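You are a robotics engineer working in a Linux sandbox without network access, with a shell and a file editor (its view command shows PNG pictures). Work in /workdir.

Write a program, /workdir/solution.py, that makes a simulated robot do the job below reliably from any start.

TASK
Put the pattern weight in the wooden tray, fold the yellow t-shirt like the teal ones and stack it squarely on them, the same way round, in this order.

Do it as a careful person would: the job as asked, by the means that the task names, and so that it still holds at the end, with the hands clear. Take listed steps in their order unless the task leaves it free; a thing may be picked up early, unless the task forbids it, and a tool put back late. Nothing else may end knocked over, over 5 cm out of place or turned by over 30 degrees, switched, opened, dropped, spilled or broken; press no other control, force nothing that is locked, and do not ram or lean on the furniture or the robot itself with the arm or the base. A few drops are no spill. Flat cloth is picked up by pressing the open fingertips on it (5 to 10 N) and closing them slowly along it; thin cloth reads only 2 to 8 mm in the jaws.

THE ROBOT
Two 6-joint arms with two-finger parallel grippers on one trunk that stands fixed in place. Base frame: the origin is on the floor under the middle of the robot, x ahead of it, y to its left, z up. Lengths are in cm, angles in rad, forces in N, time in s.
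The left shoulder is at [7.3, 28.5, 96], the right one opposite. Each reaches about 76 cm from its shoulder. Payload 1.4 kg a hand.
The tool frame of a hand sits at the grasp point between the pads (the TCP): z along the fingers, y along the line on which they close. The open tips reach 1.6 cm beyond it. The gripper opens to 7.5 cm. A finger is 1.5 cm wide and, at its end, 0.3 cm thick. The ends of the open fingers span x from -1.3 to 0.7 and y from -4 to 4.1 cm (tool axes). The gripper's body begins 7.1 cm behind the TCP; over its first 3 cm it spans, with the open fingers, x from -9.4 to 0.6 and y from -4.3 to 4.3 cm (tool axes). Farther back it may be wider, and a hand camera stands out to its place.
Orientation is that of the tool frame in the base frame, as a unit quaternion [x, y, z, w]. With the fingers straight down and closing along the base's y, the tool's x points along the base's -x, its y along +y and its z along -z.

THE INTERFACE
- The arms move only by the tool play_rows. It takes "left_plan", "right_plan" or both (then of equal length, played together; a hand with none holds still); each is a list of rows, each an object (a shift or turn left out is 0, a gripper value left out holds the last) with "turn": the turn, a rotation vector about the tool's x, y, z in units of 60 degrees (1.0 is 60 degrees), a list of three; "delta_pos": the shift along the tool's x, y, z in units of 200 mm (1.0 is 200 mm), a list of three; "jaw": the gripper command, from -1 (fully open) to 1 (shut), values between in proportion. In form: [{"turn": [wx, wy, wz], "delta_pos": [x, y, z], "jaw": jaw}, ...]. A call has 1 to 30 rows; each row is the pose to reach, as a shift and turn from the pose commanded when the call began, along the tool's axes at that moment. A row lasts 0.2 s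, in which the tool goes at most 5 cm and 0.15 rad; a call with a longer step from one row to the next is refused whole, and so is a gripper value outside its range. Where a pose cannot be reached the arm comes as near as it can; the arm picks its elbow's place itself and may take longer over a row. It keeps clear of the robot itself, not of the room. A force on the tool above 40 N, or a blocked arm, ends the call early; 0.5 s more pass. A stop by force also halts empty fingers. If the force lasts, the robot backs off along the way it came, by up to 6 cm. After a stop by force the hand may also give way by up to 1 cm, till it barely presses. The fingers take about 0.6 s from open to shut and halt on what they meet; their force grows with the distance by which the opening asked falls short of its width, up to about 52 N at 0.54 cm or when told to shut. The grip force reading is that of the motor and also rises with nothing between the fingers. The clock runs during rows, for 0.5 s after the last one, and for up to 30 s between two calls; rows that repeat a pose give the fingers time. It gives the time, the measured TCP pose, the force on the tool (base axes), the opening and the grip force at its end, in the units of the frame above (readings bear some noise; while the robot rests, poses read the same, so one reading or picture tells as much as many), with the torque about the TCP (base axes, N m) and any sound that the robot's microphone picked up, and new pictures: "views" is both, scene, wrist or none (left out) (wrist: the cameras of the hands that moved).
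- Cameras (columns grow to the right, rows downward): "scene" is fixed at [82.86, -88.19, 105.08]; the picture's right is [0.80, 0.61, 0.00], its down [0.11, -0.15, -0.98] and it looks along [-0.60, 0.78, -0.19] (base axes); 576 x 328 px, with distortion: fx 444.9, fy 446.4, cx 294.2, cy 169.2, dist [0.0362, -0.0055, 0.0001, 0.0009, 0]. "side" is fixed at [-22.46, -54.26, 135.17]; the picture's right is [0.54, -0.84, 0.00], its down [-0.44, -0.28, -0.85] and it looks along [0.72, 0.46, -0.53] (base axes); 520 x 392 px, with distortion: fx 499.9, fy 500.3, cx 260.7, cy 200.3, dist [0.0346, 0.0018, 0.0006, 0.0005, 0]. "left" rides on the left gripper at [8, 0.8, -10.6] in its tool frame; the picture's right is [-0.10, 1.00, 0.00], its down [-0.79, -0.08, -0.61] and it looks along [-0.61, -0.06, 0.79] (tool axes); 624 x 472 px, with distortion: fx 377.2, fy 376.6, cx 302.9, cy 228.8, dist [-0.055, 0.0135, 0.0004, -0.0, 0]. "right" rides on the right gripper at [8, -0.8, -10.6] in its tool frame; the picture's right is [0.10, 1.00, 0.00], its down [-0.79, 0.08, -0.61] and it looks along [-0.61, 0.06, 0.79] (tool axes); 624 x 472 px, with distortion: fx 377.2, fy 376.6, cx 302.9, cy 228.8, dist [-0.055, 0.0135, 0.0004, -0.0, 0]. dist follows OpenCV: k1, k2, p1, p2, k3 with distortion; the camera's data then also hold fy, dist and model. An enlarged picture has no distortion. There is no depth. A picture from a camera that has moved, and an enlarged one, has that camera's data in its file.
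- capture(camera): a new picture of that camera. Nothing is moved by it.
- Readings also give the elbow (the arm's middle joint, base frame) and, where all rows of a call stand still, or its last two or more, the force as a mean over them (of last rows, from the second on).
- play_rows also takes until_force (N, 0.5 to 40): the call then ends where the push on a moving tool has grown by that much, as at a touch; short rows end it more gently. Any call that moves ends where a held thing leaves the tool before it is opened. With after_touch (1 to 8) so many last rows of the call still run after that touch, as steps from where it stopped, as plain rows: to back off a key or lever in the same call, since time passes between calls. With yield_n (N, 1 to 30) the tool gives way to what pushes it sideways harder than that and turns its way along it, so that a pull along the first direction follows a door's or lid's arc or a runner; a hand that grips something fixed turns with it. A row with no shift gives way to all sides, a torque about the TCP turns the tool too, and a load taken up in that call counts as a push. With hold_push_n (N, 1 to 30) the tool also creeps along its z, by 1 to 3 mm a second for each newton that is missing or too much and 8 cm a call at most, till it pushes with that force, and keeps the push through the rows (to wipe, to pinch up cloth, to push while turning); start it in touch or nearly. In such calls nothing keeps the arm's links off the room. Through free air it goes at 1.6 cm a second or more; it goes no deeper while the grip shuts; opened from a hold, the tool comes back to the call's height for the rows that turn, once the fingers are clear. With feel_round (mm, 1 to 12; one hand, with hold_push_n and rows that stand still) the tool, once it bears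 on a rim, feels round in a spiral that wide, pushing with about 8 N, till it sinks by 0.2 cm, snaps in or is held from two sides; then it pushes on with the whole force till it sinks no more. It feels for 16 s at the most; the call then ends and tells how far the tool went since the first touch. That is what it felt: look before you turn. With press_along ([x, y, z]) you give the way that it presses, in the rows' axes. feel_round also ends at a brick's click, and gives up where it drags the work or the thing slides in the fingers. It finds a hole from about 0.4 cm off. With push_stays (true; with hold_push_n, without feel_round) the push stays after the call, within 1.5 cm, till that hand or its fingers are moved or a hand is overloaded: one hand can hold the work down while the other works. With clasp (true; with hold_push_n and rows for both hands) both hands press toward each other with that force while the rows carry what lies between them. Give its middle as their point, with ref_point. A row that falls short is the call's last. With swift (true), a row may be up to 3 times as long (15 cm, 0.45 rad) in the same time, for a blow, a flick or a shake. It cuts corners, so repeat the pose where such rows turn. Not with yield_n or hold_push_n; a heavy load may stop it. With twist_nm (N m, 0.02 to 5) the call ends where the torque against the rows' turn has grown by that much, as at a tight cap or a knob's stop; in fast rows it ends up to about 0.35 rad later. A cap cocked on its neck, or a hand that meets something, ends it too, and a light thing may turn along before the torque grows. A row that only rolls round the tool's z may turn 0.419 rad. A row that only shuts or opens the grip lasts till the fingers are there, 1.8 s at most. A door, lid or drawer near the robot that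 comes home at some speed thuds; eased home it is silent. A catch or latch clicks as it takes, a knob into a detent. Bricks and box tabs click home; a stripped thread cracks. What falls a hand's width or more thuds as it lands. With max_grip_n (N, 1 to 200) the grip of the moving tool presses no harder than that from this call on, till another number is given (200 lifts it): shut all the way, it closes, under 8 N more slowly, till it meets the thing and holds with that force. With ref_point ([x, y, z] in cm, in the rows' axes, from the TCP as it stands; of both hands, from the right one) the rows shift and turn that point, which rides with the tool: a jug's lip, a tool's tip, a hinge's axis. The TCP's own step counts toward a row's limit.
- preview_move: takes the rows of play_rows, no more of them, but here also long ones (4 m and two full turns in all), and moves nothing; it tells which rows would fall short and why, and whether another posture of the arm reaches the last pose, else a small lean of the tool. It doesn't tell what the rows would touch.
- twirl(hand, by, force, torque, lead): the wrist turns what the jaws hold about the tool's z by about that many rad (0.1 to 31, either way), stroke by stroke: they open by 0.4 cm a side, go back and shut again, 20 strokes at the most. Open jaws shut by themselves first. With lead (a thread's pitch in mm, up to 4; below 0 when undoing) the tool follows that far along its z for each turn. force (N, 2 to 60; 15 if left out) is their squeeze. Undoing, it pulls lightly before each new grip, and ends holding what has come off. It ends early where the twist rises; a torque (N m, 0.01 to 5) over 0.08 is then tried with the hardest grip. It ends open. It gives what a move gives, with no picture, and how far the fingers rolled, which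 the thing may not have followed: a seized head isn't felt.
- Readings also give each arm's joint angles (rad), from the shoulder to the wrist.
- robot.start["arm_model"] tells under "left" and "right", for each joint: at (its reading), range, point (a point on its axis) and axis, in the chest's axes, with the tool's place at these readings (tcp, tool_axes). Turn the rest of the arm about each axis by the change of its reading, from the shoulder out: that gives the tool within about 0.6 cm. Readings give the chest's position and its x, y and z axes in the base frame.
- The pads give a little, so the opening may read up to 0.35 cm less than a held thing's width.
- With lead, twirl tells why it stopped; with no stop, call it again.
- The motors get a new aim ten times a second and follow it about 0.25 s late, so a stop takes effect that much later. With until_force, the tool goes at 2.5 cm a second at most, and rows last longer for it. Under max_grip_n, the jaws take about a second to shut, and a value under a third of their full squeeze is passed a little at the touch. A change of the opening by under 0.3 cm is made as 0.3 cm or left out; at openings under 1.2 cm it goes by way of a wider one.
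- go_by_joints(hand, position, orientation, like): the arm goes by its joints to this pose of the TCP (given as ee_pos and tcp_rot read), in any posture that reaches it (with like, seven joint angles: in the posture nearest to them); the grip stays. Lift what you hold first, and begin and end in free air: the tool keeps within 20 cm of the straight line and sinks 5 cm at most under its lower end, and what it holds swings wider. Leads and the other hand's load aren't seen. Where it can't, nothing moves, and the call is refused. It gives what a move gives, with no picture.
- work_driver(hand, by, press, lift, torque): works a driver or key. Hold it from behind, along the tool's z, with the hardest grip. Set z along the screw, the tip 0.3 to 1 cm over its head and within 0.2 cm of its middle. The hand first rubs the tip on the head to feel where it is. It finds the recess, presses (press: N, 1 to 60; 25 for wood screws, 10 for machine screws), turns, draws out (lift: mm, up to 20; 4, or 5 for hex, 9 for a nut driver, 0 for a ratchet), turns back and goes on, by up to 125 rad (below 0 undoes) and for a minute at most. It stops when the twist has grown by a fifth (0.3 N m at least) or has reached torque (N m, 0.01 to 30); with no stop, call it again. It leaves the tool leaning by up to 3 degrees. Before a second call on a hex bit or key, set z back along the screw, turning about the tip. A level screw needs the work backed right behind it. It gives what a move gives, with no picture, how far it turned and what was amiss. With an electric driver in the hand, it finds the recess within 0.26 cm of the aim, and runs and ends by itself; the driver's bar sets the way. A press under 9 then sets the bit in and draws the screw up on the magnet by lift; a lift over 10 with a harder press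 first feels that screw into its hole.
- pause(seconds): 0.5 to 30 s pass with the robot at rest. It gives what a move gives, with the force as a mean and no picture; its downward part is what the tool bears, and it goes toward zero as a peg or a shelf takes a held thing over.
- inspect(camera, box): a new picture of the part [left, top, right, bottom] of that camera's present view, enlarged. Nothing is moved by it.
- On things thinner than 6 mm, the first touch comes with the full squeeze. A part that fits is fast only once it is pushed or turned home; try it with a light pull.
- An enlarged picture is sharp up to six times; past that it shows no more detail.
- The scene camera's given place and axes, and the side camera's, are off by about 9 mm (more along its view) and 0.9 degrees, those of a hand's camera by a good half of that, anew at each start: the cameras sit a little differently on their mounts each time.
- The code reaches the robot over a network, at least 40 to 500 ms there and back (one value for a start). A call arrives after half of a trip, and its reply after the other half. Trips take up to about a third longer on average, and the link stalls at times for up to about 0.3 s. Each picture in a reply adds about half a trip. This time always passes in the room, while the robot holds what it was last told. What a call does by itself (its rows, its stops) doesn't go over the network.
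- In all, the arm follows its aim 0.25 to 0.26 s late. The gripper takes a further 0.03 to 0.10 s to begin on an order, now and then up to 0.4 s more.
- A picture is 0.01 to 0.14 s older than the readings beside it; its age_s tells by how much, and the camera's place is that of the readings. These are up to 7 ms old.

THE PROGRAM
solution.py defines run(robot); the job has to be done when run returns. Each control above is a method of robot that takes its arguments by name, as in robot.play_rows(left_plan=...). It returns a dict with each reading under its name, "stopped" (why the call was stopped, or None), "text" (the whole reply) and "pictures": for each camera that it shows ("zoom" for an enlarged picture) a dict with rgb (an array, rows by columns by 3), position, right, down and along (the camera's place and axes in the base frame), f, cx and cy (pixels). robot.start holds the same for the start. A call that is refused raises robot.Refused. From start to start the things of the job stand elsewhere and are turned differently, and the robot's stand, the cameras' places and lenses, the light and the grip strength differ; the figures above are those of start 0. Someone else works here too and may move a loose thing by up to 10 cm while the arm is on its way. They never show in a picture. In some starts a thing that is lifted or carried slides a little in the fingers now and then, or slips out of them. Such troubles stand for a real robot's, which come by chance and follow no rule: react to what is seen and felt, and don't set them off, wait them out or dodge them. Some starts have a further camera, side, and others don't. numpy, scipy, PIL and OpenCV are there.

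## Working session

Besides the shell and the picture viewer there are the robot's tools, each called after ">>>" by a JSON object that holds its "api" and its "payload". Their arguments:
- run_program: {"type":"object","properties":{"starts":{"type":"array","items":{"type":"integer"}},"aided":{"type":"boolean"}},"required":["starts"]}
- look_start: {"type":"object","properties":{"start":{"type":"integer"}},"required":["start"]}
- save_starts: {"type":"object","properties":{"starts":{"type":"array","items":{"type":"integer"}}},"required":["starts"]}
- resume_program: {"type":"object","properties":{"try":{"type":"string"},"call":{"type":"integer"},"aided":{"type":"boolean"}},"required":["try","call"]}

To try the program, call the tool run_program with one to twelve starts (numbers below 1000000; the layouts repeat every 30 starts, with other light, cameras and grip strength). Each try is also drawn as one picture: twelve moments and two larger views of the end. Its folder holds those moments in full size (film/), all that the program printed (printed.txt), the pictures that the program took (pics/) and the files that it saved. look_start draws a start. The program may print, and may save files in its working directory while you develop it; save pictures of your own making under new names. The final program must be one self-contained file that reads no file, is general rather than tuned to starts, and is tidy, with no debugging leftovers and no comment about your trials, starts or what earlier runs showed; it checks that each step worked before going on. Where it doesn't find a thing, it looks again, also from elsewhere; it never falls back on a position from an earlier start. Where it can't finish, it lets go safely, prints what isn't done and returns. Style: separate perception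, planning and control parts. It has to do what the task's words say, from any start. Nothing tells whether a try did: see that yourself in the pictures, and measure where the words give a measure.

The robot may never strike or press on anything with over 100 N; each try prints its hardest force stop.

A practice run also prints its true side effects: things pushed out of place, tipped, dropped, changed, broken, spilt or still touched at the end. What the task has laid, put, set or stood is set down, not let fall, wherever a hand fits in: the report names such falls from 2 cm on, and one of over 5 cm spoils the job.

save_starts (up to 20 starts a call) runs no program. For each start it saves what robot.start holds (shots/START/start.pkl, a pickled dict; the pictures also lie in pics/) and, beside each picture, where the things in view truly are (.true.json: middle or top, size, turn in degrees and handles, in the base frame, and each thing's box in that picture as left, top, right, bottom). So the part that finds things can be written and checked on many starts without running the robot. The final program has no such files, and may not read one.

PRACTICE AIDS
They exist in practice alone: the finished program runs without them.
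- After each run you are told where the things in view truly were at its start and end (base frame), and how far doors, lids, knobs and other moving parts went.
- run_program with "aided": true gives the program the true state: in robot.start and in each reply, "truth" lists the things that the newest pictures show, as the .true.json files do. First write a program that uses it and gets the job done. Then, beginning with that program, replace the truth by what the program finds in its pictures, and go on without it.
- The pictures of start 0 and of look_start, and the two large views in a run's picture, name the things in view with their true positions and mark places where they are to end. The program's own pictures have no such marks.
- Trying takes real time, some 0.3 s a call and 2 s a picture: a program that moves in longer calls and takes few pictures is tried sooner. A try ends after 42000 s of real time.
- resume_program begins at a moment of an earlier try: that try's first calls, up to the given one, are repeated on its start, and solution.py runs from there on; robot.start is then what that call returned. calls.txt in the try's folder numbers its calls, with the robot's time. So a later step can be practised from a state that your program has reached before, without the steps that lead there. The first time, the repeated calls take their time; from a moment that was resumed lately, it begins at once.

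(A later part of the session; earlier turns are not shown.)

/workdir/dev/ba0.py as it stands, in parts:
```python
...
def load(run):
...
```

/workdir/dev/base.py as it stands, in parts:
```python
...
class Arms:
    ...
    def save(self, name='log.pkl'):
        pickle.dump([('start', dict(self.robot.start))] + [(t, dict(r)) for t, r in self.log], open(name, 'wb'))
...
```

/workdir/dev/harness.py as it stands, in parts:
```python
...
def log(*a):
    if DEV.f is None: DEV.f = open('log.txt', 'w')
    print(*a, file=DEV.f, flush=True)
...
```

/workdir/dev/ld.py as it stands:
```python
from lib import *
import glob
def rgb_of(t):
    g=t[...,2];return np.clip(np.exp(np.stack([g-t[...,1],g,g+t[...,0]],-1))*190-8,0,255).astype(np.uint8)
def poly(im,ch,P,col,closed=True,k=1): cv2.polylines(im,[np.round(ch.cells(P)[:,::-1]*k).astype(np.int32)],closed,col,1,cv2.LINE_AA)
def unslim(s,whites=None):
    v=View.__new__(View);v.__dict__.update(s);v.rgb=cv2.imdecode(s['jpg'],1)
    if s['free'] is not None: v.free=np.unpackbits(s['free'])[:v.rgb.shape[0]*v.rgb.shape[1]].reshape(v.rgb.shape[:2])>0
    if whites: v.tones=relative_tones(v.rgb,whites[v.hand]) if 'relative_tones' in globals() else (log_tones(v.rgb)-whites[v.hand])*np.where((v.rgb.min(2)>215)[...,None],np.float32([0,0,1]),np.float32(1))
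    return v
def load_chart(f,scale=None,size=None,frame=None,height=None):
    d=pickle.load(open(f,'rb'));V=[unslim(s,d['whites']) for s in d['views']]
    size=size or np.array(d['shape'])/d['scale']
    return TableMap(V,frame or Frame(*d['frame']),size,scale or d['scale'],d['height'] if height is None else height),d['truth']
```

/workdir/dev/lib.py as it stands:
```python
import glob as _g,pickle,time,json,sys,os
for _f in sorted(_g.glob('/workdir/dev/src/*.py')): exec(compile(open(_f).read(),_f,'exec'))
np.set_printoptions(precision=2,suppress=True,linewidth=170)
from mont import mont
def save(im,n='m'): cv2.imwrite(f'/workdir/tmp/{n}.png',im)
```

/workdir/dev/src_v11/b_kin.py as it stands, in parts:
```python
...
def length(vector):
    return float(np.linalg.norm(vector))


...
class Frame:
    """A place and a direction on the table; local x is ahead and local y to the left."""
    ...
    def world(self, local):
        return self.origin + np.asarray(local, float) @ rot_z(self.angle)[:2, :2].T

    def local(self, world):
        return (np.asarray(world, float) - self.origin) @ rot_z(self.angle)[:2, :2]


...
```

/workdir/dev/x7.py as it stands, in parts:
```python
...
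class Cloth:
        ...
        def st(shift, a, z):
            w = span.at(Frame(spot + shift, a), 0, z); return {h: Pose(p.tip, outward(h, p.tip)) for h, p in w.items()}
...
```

```bash
cd /workdir/dev; awk '/CHART ch17/{f=1} f' ../runs/048_start205/log.txt | grep -v "photograph" | cut -c1-200 | head -60;  python3 mh.py 048 330 4 205:9,11,12,13,14,15,16,17,18,19
```

```text
CHART ch17_run call 293
LOOK (0.69, 3.2) -360 area 777
PINCH {'r': (array([44.2, -3. ]), array([35,  0,  0]))}
294 t738 +3.8 R3145 pinch/rest/travel |l [24.1 29.7 24.1] e[-0.2 -0.2 -0.1] F[ 2 -1  3] w7.49 
295 t741 +3.4 R3147 pinch/go/travel |r [44.4 -3.1 10.3] e[ 0.1 -0.1  0.3] F[-7 -4 -1] w3.99 
296 t744 +2.6 R3154 pinch/pinch/follow |r [44.1 -3.  -0.5] e[-0.2 -0.   0.5] F[3 2 5] w3.99 
297 t745 +1.3 R3167 pinch/pinch/follow |r [44.1 -3.1 -0.5] e[-0.1 -0.1  0.5] F[2 1 3] w0.38 
298 t747 +1.6 R3179 carry/glide/follow |r [44.  -3.2 11.2] e[-0.2 -0.2 -0.8] F[ 0 -1 -1] w0.35 
299 t748 +1.2 R3188 lower/go/travel |r [44.1 -3.2 31.3] e[-0.1 -0.2  1.3] F[3 1 6] w0.35 
300 t750 +2.2 R3205 lower/glide/follow |r [44.1 -3.1  4.9] e[-0.2 -0.1 -0.1] F[-8 -5 -1] w0.35 
301 t751 +1.0 R3214 gather/release/jaws |r [44.2 -3.   5.1] e[-0.1 -0.   0.1] F[-8 -5  0] w3.95 
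302 t752 +1.2 R3222 shift/glide/follow |r [44.3 -3.  14.9] e[ 0.1  0.  -0.1] F[-2 -1  0] w3.95 
CHART ch18_run call 306
LOOK (0.21, 8.2) -1 area 233
PINCH {'r': (array([36.7, -3.6]), array([58, 34,  0])), 'l': (array([51.5,  1.4]), array([-49,  34,   0]))}
307 t769 +2.6 R3235 pinch/go/travel |l [51.2  1.6  9.8] e[-0.3  0.2 -0.2] F[0 0 2] w3.99 |r [36.4 -3.8  9.8] e[-0.3 -0.2 -0.2] F[0 0 2] w3.95 g5 
308 t771 +2.6 R3254 pinch/pinch/follow |l [52.5  0.7  0.6] e[ 0.9 -0.7  1.6] F[-1  1  4] w3.99 |r [37.3 -3.  -0.2] e[0.6 0.6 0.8] F[-2 -1  7] w3.95 g5 
309 t773 +1.4 R3271 pinch/pinch/follow |l [52.1  0.9 -0.3] e[ 0.6 -0.6  0.7] F[ 0 -1  2] w0.00 |r [37.5 -2.7 -0. ] e[0.8 0.9 1. ] F[1 0 2] w0.42 g4 
310 t774 +1.8 R3288 pinch/pinch/follow |l [52.4  1.  10.3] e[ 0.9 -0.4  0.3] F[0 0 0] w4.51 |r [37.1 -3.   0.5] e[0.4 0.6 0.5] F[ 0  0 -1] w0.42 g8 
311 t777 +2.6 R3310 pinch/pinch/follow |l [51.1  1.  -0.1] e[-0.  -0.2  0.9] F[-2  2  4] w4.51 |r [37.1 -3.   0.5] e[0.4 0.6 0.5] F[ 1  2 -1] w0.42 g4 
312 t778 +1.4 R3324 pinch/pinch/follow |l [51.3  0.7 -0.2] e[ 0.2 -0.4  1.2] F[-2  2  4] w0.17 |r [37.1 -3.   0.5] e[0.4 0.6 0.5] F[ 0  2 -1] w0.42 g4 
313 t780 +1.1 R3337 carry/glide/follow |l [51.5  0.7  5.3] e[ 0.4 -0.5  0.3] F[ 0  0 -1] w0.17 |r [37.1 -3.1  5.4] e[0.4 0.5 0.4] F[ 0  0 -2] w0.42 g4 
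314 t782 +2.6 R3369 carry/glide/follow |l [53.4  1.1  0.5] e[0.4 0.  0.5] F[-8  5  1] w0.17 |r [35.1 -1.7  0. ] e[ 0.  -0.6  0. ] F[ 1 -1  3] w0.42 g3 
315 t784 +1.6 R3386 hand_over/release/jaws |l [53.3  1.   0.6] e[ 0.3 -0.1  0.6] F[ 2 -2  0] w3.95 |r [35.  -1.5 -0. ] e[-0.  -0.5 -0. ] F[1 0 2] w4.03 g3 
316 t785 +1.5 R3400 shift/glide/follow |l [53.2  0.9 10.2] e[ 0.3 -0.1  0.2] F[ 8 -4  0] w3.95 |r [35.5 -1.  10.6] e[0.5 0.1 0.6] F[-1 -1 -2] w4.03 g3 
CHART ch19_hand_ call 321
LOOK (0.26, 6.5) -28 area 297
PINCH {'r': (array([52.8,  0.3]), array([50, 34,  0])), 'l': (array([35.2, -1.7]), array([-64,  35,   0]))}
322 t802 +3.1 R3412 pinch/go/travel |l [34.9 -1.4  9.6] e[-0.3  0.2 -0.4] F[-4  3  0] w3.95 |r [52.7  0.2  9.9] e[-0.2 -0.2 -0.1] F[-4 -2  0] w3.99 g3 
323 t805 +2.6 R3434 pinch/pinch/follow |l [35.5 -2.2 -0.2] e[ 0.3 -0.5  0.8] F[-2  2  8] w3.95 |r [53.4  0.6  0.2] e[0.6 0.3 1.2] F[-2  0  4] w3.99 g3 
324 t806 +1.4 R3453 pinch/pinch/follow |l [35.8 -2.5 -0.1] e[ 0.6 -0.8  0.9] F[1 0 2] w0.42 |r [53.5  0.8  0.3] e[0.7 0.5 1.3] F[0 0 3] w0.56 g3 
325 t807 +1.2 R3470 carry/glide/follow |l [35.9 -2.5  5.5] e[ 0.7 -0.8  0.5] F[ 0  0 -2] w0.38 |r [53.   0.5  4.8] e[ 0.2  0.2 -0.2] F[ 0  0 -2] w0.45 g2 
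326 t810 +2.8 R3511 carry/glide/follow |l [70.7  4.5 37.1] e[-0.8 -1.5 -1.1] F[-6  0 -2] w0.38 |r [ 71.5 -10.6  37.3] e[-0.   1.4 -0.9] F[7 3 3] w0.42 g11 
327 t814 +4.2 R3575 carry/glide/follow |l [26.9  4.3  0.6] e[ 0.6 -0.4  0.6] F[-2  3  5] w0.35 |r [28.1 -9.9  1. ] e[1.8 0.8 1. ] F[-2 -1  6] w0.42 g8 
328 t816 +1.8 R3604 lay/release/jaws |l [27.1  4.4  0.7] e[ 0.8 -0.4  0.7] F[0 0 0] w3.95 |r [28.  -9.5  1.1] e[1.7 1.2 1.1] F[1 0 5] w3.99 g8 
329 t817 +1.2 R3618 shift/glide/follow |l [27.   4.1 10.4] e[ 0.7 -0.6  0.4] F[ 0  1 -2] w3.95 |r [ 26.9 -10.3  10.5] e[0.6 0.4 0.5] F[ 0  0 -2] w4.03 g9 
367 t926 +1.4 R4364 withdraw/let_go/jaws |l [24.2 29.8 24.3] e[-0.2 -0.1  0. ] F[2 0 2] w7.46 |r [16.7 11.4 39.6] e[-0.2 -0.  -0.5] F[-4 -2 -3] w7.49 g12 
368 t929 +3.0 R4385 withdraw/rest/travel |r [ 22.7 -38.3  24.4] e[-0.1  0.2  0.2] F[2 0 2] w7.49 
```

View /workdir/tmp/m.png

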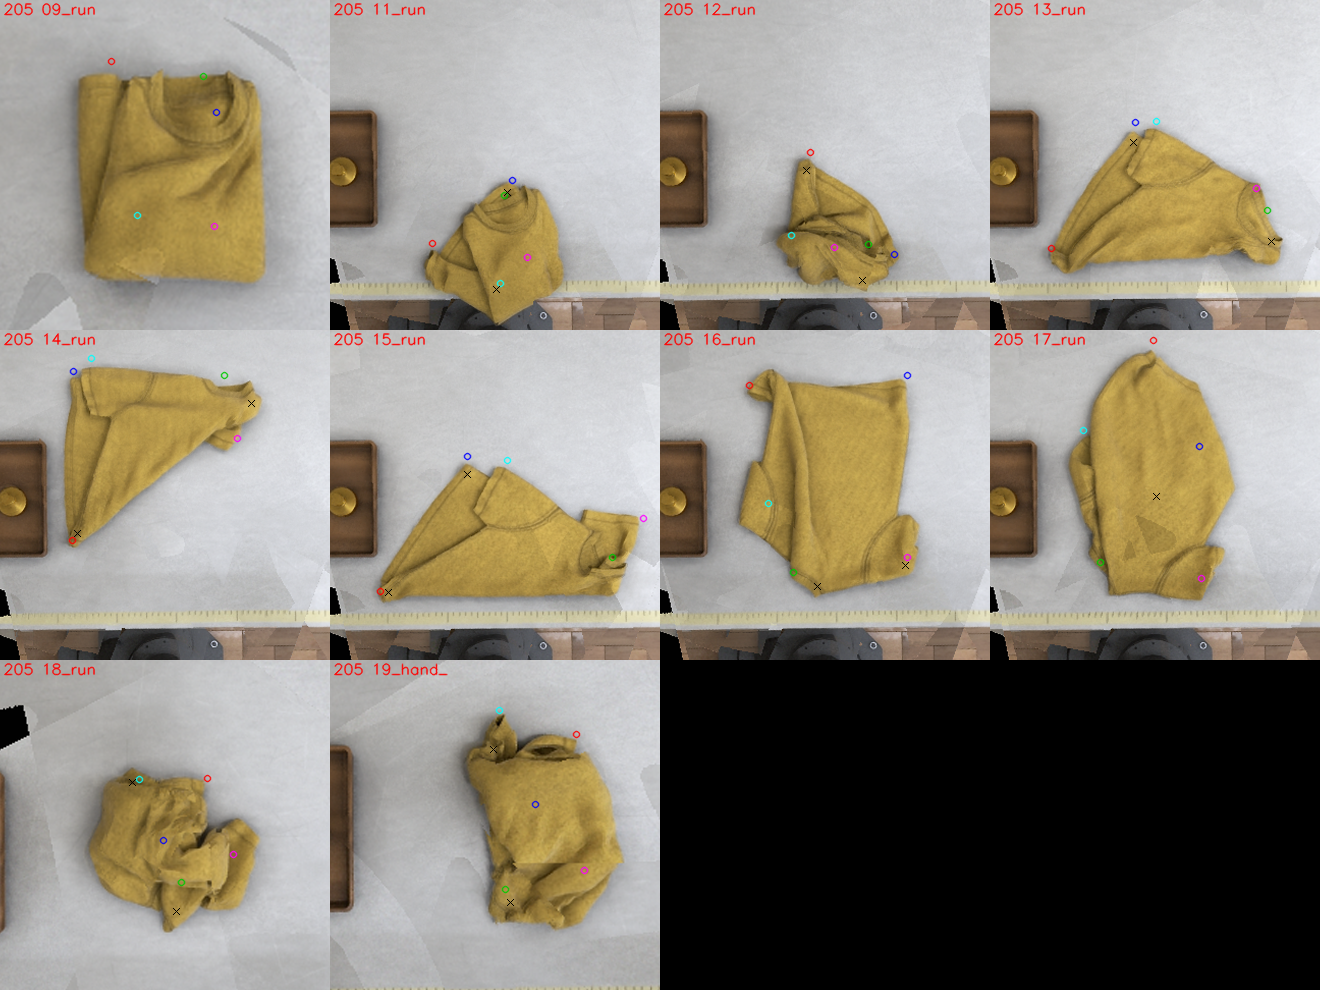

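```bash
cd /workdir/dev; cat ld.py | cut -c1-250; cat > t53.py <<'E'
# drag_in: overshoot of the cloth toward the robot
from ld import *
import re
np.set_printoptions(precision=1,suppress=True,linewidth=200,sign=' ')
P=lambda l:[np.array(p.split(),float) for h,p in re.findall(r'\|([lr]) \[([^\]]*)\]',l)]
R=[]
for run in sys.argv[1:]:
  for d in sorted(glob.glob(f'../runs/{run}_start*')):
    L=open(d+'/log.txt').read().split('\n');lay=None;area=0;nl=0
    for i,l in enumerate(L):
        if l.startswith('SITE'):
            v=[float(x) for x in re.findall(r'-?\d+\.?\d*',l)];S=Frame(np.array(v[:2]),math.radians(v[2]));T=Frame(np.array(v[3:5]),math.radians(v[5]))
        if l.startswith('LOOK'): area=int(l.split()[-1])
        if 'lay/release' in l:
            p=np.array(P(l));x=S.local(p[:,:2]).mean(0)[0];nl+=1
            lay=(x,length(p[0]-p[1]),area,T.local(p[:,:2])[:,0].min(),nl) if x<18 else None
        if l.startswith('CHART') and lay:
            c=l.split()[1];D=pickle.load(open(f'{d}/{c}.pkl','rb'));im=cv2.imread(f'{d}/{c}.png').astype(float)
            m=((im[...,2]>1.9*im[...,0])&(im[...,1]>0.72*im[...,2])&(im[...,1]>50)).astype(np.uint8);n,lab,st,_=cv2.connectedComponentsWithStats(m);k=1+st[1:,4].argmax()
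            rc=np.argwhere(lab==k);F=Frame(*D['frame']);w=F.world((np.array(D['shape'][:2])/2-rc)/D['scale'])
            s=S.local(w)[:,0];R.append((*lay,lay[0]-s.min(),s.max()-lay[0],T.local(w)[:,0].min(),int(d.split('start')[1]),int(c[2:4])));lay=None
R=np.array(R);pickle.dump(R,open('/tmp/ov.pkl','wb'));print(len(R));print('x width area edge n | over trail cloth-edge')
print(R[np.argsort(-R[:,5])[:32]])
f=R[R[:,4]==1];print('first',np.percentile(f,[0,10,50,90,100],axis=0))
E
python3 t53.py 043 044 045 046 048
```

```text
from lib import *
import glob
def rgb_of(t):
    g=t[...,2];return np.clip(np.exp(np.stack([g-t[...,1],g,g+t[...,0]],-1))*190-8,0,255).astype(np.uint8)
def poly(im,ch,P,col,closed=True,k=1): cv2.polylines(im,[np.round(ch.cells(P)[:,::-1]*k).astype(np.int32)],closed,col,1,cv2.LINE_AA)
def unslim(s,whites=None):
    v=View.__new__(View);v.__dict__.update(s);v.rgb=cv2.imdecode(s['jpg'],1)
    if s['free'] is not None: v.free=np.unpackbits(s['free'])[:v.rgb.shape[0]*v.rgb.shape[1]].reshape(v.rgb.shape[:2])>0
    if whites: v.tones=relative_tones(v.rgb,whites[v.hand]) if 'relative_tones' in globals() else (log_tones(v.rgb)-whites[v.hand])*np.where((v.rgb.min(2)>215)[...,None],np.float32([0,0,1]),np.float32(1))
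    return v
def load_chart(f,scale=None,size=None,frame=None,height=None):
    d=pickle.load(open(f,'rb'));V=[unslim(s,d['whites']) for s in d['views']]
    size=size or np.array(d['shape'])/d['scale']
    return TableMap(V,frame or Frame(*d['frame']),size,scale or d['scale'],d['height'] if height is None else height),d['truth']
296
x width area edge n | over trail cloth-edge
[[   4.7   19.1  736.    13.3   19.     9.3   26.7    4.2  187.    37. ]
 [   4.8   22.   313.     4.3    6.     9.1   11.4   -4.5  207.     8. ]
 [   4.5   14.7  404.    12.1    8.     8.6   23.3    7.8   83.    17. ]
 [   1.5   15.6  356.     1.9    1.     8.4   25.    -4.7  160.     3. ]
 [   1.8   19.3  289.    19.1    3.     8.4    7.    10.8  189.    14. ]
 [   4.6   25.9  259.     4.4   21.     8.3    8.     0.5  120.    30. ]
 [   1.5   22.9  354.    10.3    3.     8.3   13.5    2.   187.     9. ]
 [   4.9   19.3  772.     5.4    3.     8.3   27.7   -0.5  179.     6. ]
 [   1.7   20.7  269.     3.8    5.     8.1   14.6   -4.2  205.    11. ]
 [   1.3   24.2  295.     4.4    5.     7.8   13.4   -1.9  183.    13. ]
 [   1.6   21.   314.     7.9    3.     7.7   13.1    4.9  203.     8. ]
 [   1.5   15.2  303.    11.    14.     7.7   10.9    5.5  184.    29. ]
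 [   5.2   15.9  790.     4.6    3.     7.6   25.5   -2.6  156.     5. ]
 [   5.1   14.3  491.     4.7   14.     7.6   28.8   -2.6  207.    20. ]
 [   1.8   15.7  287.     1.6    1.     7.5   25.8   -5.9   57.     3. ]
 [   4.7   20.9 1000.    13.3   17.     7.3   30.2    6.2  187.    34. ]
 [   4.7   28.6  348.     4.3    5.     7.1    9.9   -2.6  207.     7. ]
 [   4.6   25.3  241.     4.2    7.     7.    15.    -2.6  207.     9. ]
 [   5.1   25.6  414.     4.5    8.     7.    23.2   -2.1  207.    10. ]
 [   5.2   19.1  320.     4.7    6.     6.9   17.1   -1.9   57.    13. ]
 [   1.9   20.5  330.     1.6   17.     6.9   14.8   -5.1  207.    32. ]
 [   2.2   20.3  306.     2.4   17.     6.8   11.6   -1.2  120.    26. ]
 [   2.6   14.   250.     2.     1.     6.8   27.7   -4.5  134.     3. ]
 [   4.6   17.8  489.     3.8    3.     6.7   24.3   -2.8  191.     7. ]
 [   4.5   16.9  965.     6.    11.     6.7   31.4    0.4  188.    21. ]
 [   1.8   15.5  240.     5.1    1.     6.5   23.9    0.9  183.     3. ]
 [   5.    21.2  931.     4.6   17.     6.5   31.6   -0.1  208.    42. ]
 [   5.5   13.7  333.     6.9    6.     6.5   14.5    1.3  205.    12. ]
 [   5.    15.9  515.     6.    13.     6.5   26.9    0.3  211.    26. ]
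 [   2.2   15.5  263.     1.9    1.     6.4   25.6   -4.5  185.     3. ]
 [   4.3   22.2  992.    21.4    6.     6.3   31.    16.1  189.    18. ]
 [   4.6   19.4 1076.     4.3   10.     6.2   32.3   -1.8  185.    21. ]]
first [[  1.   13.2 206.    0.4   1.    2.3  20.3  -5.9  34.    2. ]
 [  1.3  14.  240.    1.3   1.    3.1  24.5  -3.1  72.    3. ]
 [  1.8  15.6 284.    3.7   1.    4.1  27.3   0.1 184.    3. ]
 [  2.2  18.8 349.   12.    1.    6.3  30.    7.8 206.5   3. ]
 [  3.2  26.9 383.   19.5   1.    8.4  38.5  15.8 211.    4. ]]
```

```bash
cd /workdir; ls runs/048_start205/pics | grep png | sed -n '95,125p' | tr '\n' ' '; sed -n '420,450p' runs/048_start205/calls.txt | cut -c1-100; grep -n "^33[0-9] " runs/048_start205/log.txt | cut -c1-150
```

```text
287_right.png 289_left.png 290_left.png 292_left.png 303_right.png 304_right.png 307_left.png 308_left.png 309_left.png 320_right.png 322_right.png 324_left.png 325_left.png 326_left.png 336_right.png 338_right.png 340_left.png 341_left.png 342_left.png 352_right.png 353_right.png 356_left.png 368_left.png 369_left.png 371_right.png 382_right.png 383_right.png 385_left.png 386_left.png 387_left.png 388_left.png 401:330 t819 +1.8 R3633 photograph/rest/travel |l [24.4 29.8 24.4] e[ 0.  -0.2  0.2] F[1 0 2] w7.46 
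402:331 t823 +4.2 R3662 chart/photograph/travel |r [38.6 -2.7 33.4] e[ 0.3  0.1 -0.3] F[-1 -3 -2] w7.49 
403:332 t825 +1.8 R3676 chart/photograph/travel |r [40.  -0.3 43.8] e[ 0.4  0.2 -0.5] F[-1 -4 -5] w7.49 
404:333 t828 +3.0 R3697 photograph/rest/travel |r [ 22.6 -38.4  24.4] e[-0.2  0.   0.2] F[2 0 2] w7.49 
405:334 t832 +3.5 R3719 chart/photograph/travel |l [35.1 10.2 37.1] e[ 0.1 -0.2 -0.4] F[-1  3 -2] w7.46 
406:335 t834 +2.2 R3733 chart/photograph/travel |l [42.8  2.6 39.6] e[ 0.2 -0.3 -0.2] F[-5  4 -5] w7.46 
407:336 t838 +4.6 R3764 chart/photograph/travel |l [33.9 -6.3 40. ] e[ 0.1 -0.2 -0.1] F[-3  2 -4] w7.46 
408:337 t840 +2.2 R3779 chart/photograph/travel |l [ 19.8 -13.5  39.4] e[ 0.1 -0.2 -0.8] F[ 3 -2  4] w7.46 
409:338 t843 +2.5 R3796 chart/photograph/travel |l [36.4  9.9 48.6] e[-0.3  0.2 -0. ] F[ 2 -1  3] w7.46 
410:339 t845 +2.0 R3810 chart/photograph/travel |l [39.7 21.1 38.7] e[-0.4  0.1  0.6] F[2 0 2] w7.46 
```

```bash
cd /workdir; python3 -c "
from PIL import Image, ImageDraw
fs=['336_right','338_right','352_right','353_right','356_left','368_left']
M=Image.new('RGB',(1320,666))
for i,f in enumerate(fs):
    im=Image.open('runs/048_start205/pics/%s.png'%f).convert('RGB').resize((440,333));ImageDraw.Draw(im).text((4,4),f,fill=(255,0,0));M.paste(im,((i%3)*440,(i//3)*333))
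M.save('tmp/m.png')"; sed -n '330,350p' runs/048_start205/calls.txt | cut -c1-150
```

```text
330 819.0 s play_rows
331 823.2 s play_rows
332 825.0 s play_rows
333 828.0 s play_rows
334 831.5 s play_rows
335 833.7 s play_rows
336 838.3 s play_rows
337 840.5 s play_rows
338 843.0 s play_rows
339 845.0 s play_rows
340 849.8 s play_rows
341 852.5 s play_rows
342 855.8 s play_rows
343 860.5 s play_rows
344 862.7 s play_rows
345 865.1 s play_rows
346 867.1 s play_rows
347 869.1 s play_rows
348 874.0 s play_rows
349 875.8 s play_rows
350 878.2 s play_rows
```

View /workdir/tmp/m.png

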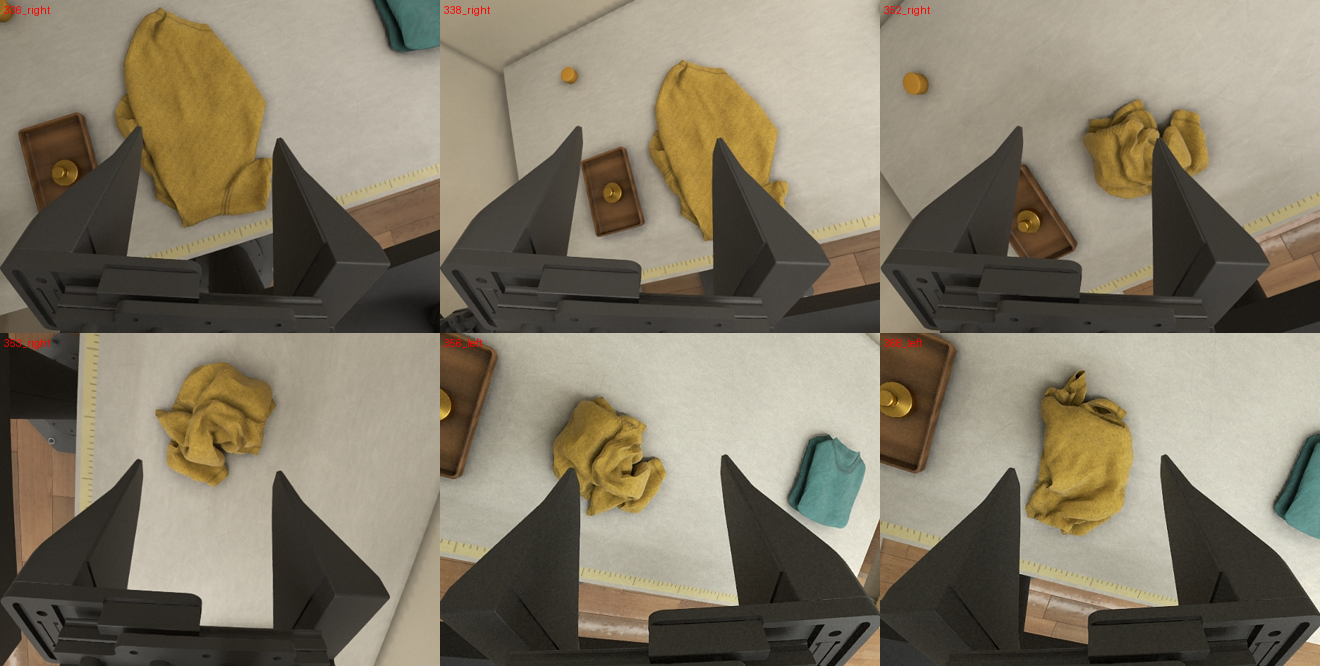

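```bash
cd /workdir; python3 -c "
from PIL import Image, ImageDraw
fs=['382_right','383_right','385_left']
M=Image.new('RGB',(1320,333))
for i,f in enumerate(fs):
    im=Image.open('runs/048_start205/pics/%s.png'%f).convert('RGB').resize((440,333));ImageDraw.Draw(im).text((4,4),f,fill=(255,0,0));M.paste(im,((i%3)*440,(i//3)*333))
M.save('tmp/m2.png')"; cd dev; python3 mh.py 048 220 6 207:1,2,3,4,5,6,7,8,9,10,11,12,13,14,15,16,17,18,19,20,21,22,23,24
```

```text
(no output)
```

View /workdir/tmp/m2.png

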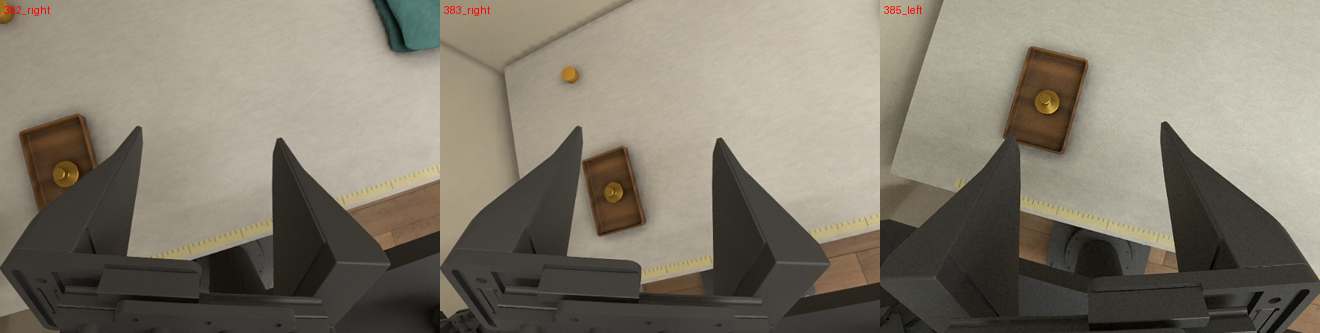

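View /workdir/tmp/m.png

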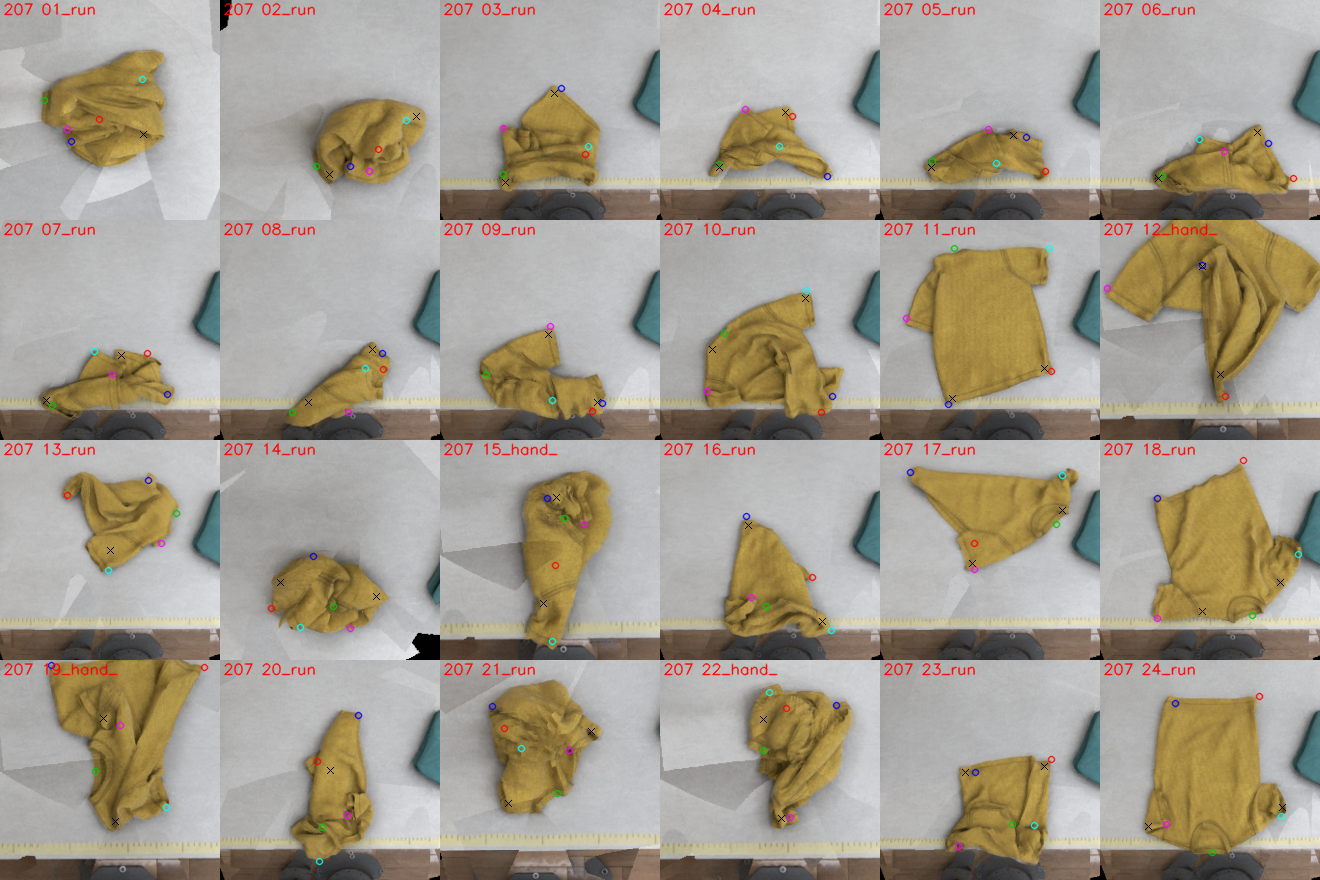

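```bash
cd /workdir/dev; awk '/CHART ch50/{f=1} f' ../runs/048_start207/log.txt | grep -v "photograph" | cut -c1-220 | head -24; grep -n -B6 -A3 BLOCKED ../runs/048_start208/log.txt | cut -c1-260 | tail -14; ls ../runs/048_start207/sn*; python3 st.py 048 264 5 all
```

```text
CHART ch50_flaw call 724
LOOK (0.29, 8.0) -55 area 325
FLAWS [18.3 19.5] 0.66 0.60 0.44 0.83 neck 0.060 [ 9.8 -1.2]
COLLAR 0.62
STACK 0.56 [-9.   9.3] [-10.1   9.5] 2
PLAN [ 39.8 -15.6] -12 miss 29.4 [('l', 3.0, 4.0, 10.0)] 4
725 t2204 +4.4 R7527 push/rest/travel |r [ 22.7 -38.9  25.2] e[-0.2  0.3  0.2] F[2 0 3] w7.48 
726 t2207 +2.5 R7529 push/go/travel |l [38.1 -3.1 10. ] e[-0.2 -0.1 -0.3] F[-5  4  2] w0.00 
727 t2209 +1.9 R7530 push/glide/follow |l [37.9 -3.3  0.8] e[-0.4 -0.3  0.3] F[1 0 2] w0.00 
728 t2210 +1.3 R7530 push/push/follow |l [37.6 -5.4  0.2] e[-0.3 -0.2  0.2] F[-5  3  2] w0.00 
729 t2212 +1.5 R7537 push/push/follow |l [35.8 -8.6 -0.1] e[ 0.2  0.5 -0.2] F[ 4 -1  0] w0.00 
730 t2213 +1.7 R7546 push/push/follow |l [ 34.5 -11.7  -0.2] e[ 0.7  2.  -0.6] F[-2  0  1] w0.00 stopped in row 3 (left hand): the force on the tool passed its limit at 40 N (the readings are from after the stop); the co
BLOCKED stopped in row 3 (left hand): the force on the tool passed its limit at 40 N (the readings are from after the stop); the commanded pose is now the measured one push/follow/binit
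731 t2217 +3.4 R7559 slide/let_go/jaws |l [ 35.2 -13.8   1.9] e[ 0.8 -2.1  2.1] F[ 1 -4  3] w7.48 |r [ 22.8 -38.9  25.2] e[-0.1  0.4  0.2] F[-1  0 -1] w7.48 g21 
732 t2219 +1.9 R7568 let_go/glide/follow |l [ 34.5 -11.7  11.4] e[ 0.  -0.  -0.3] F[-2  1 -3] w7.50 
733 t2221 +2.5 R7569 let_go/rest/travel |l [26.1 30.1 25.2] e[1.3 0.3 0.5] F[ 2 -1  1] w7.50 
734 t2222 +1.1 R7570 let_go/rest/anchor |l [25.  30.1 25. ] e[0.2 0.4 0.2] F[2 1 1] w7.50 
PILE [ 41.8 -23.5] 18 [18.6 18.6] t(41.8 -22.8 18) 0(41.7 -20.7 11)
PLAN [ 41.8 -23.5] 18 miss 25.8 [('r', 3.0, -1.3, 6.0)] 3
737 t2233 +4.2 R7577 push/rest/travel |l [25.  29.8 24.9] e[0.2 0.  0.2] F[ 2 -1  2] w7.50 
738 t2236 +2.9 R7578 push/go/travel |r [ 38.7 -11.4  10. ] e[-0.7  0.3 -0.6] F[-4 -4  0] w0.00 
739 t2238 +2.0 R7579 push/glide/follow |r [ 38.3 -11.8   0.2] e[-1.2 -0.1 -0.4] F[-1  0  1] w0.00 
740 t2239 +1.4 R7582 push/push/follow |r [ 39.2 -13.1   0.3] e[-1.   0.8 -0.3] F[2 5 0] w0.00 
741 t2241 +1.6 R7589 push/push/follow |r [ 40.9 -16.7   0.4] e[-0.8  0.5 -0.4] F[-4 -2  0] w0.00 
1118-PINCH {'l': (array([ 57., -10.]), array([-37,  36,   0])), 'r': (array([ 41. , -31.3]), array([-37,   0,   0]))}
1119-878 t2228 +3.8 R7241 pinch/go/travel |l [56.4 -9.9 10.3] e[-0.6  0.1  0.3] F[-5  5  0] w4.00 |r [ 41.1 -31.2   9.8] e[ 0.1  0.1 -0.2] F[1 0 2] w4.00 g15 
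1120-879 t2231 +2.6 R7250 pinch/pinch/follow |l [ 56.9 -10.3   0.3] e[-0.  -0.3  1.3] F[-6  5  3] w4.00 |r [ 41.1 -31.2  -0.1] e[0.1 0.2 0.9] F[-2  0 10] w4.00 g15 
1121-880 t2232 +1.6 R7261 pinch/pinch/follow |l [ 57.3 -10.4   0.3] e[ 0.4 -0.4  1.9] F[-8  6  2] w0.15 |r [ 41.6 -30.6  -0. ] e[0.6 0.7 1. ] F[0 0 8] w0.40 g15 
1122-881 t2234 +1.9 R7276 pinch/pinch/follow |l [ 57.2 -10.5  10.8] e[ 0.3 -0.5  0.8] F[ 4 -4  1] w4.53 |r [ 41.5 -30.7   0.1] e[0.5 0.7 0.1] F[1 0 1] w0.37 g14 
1123-882 t2237 +2.7 R7294 pinch/pinch/follow |l [ 56.9 -10.5   0.4] e[ 0.4 -0.4  2. ] F[-5  3  4] w4.53 |r [ 41.5 -30.7   0.1] e[0.5 0.7 0.1] F[2 0 0] w0.37 g15 
1124:BLOCKED [[56.0, -10.0, 71.0], [41.0, -31.0, 74.0]] is out of reach follow/track/binit
1125-883 t2238 +1.5 R7301 put_down/let_go/jaws |l [ 57.1 -10.5   0.5] e[ 0.6 -0.4  2.1] F[-6  4  4] w7.50 |r [ 41.2 -30.9   0.1] e[0.2 0.5 0.1] F[ 1  0 -1] w7.47 g15 
1126-884 t2240 +1.6 R7307 let_go/glide/follow |l [ 56.8 -10.2  10.4] e[ 0.3 -0.  -0. ] F[ 0  2 -1] w7.50 
1127-885 t2242 +1.7 R7312 let_go/glide/follow |r [ 41.3 -30.9  11.6] e[ 0.3  0.4 -0.4] F[-1  0 -1] w7.47 
../runs/048_start207/sn01_stop.png
../runs/048_start207/sn99_730.png
```

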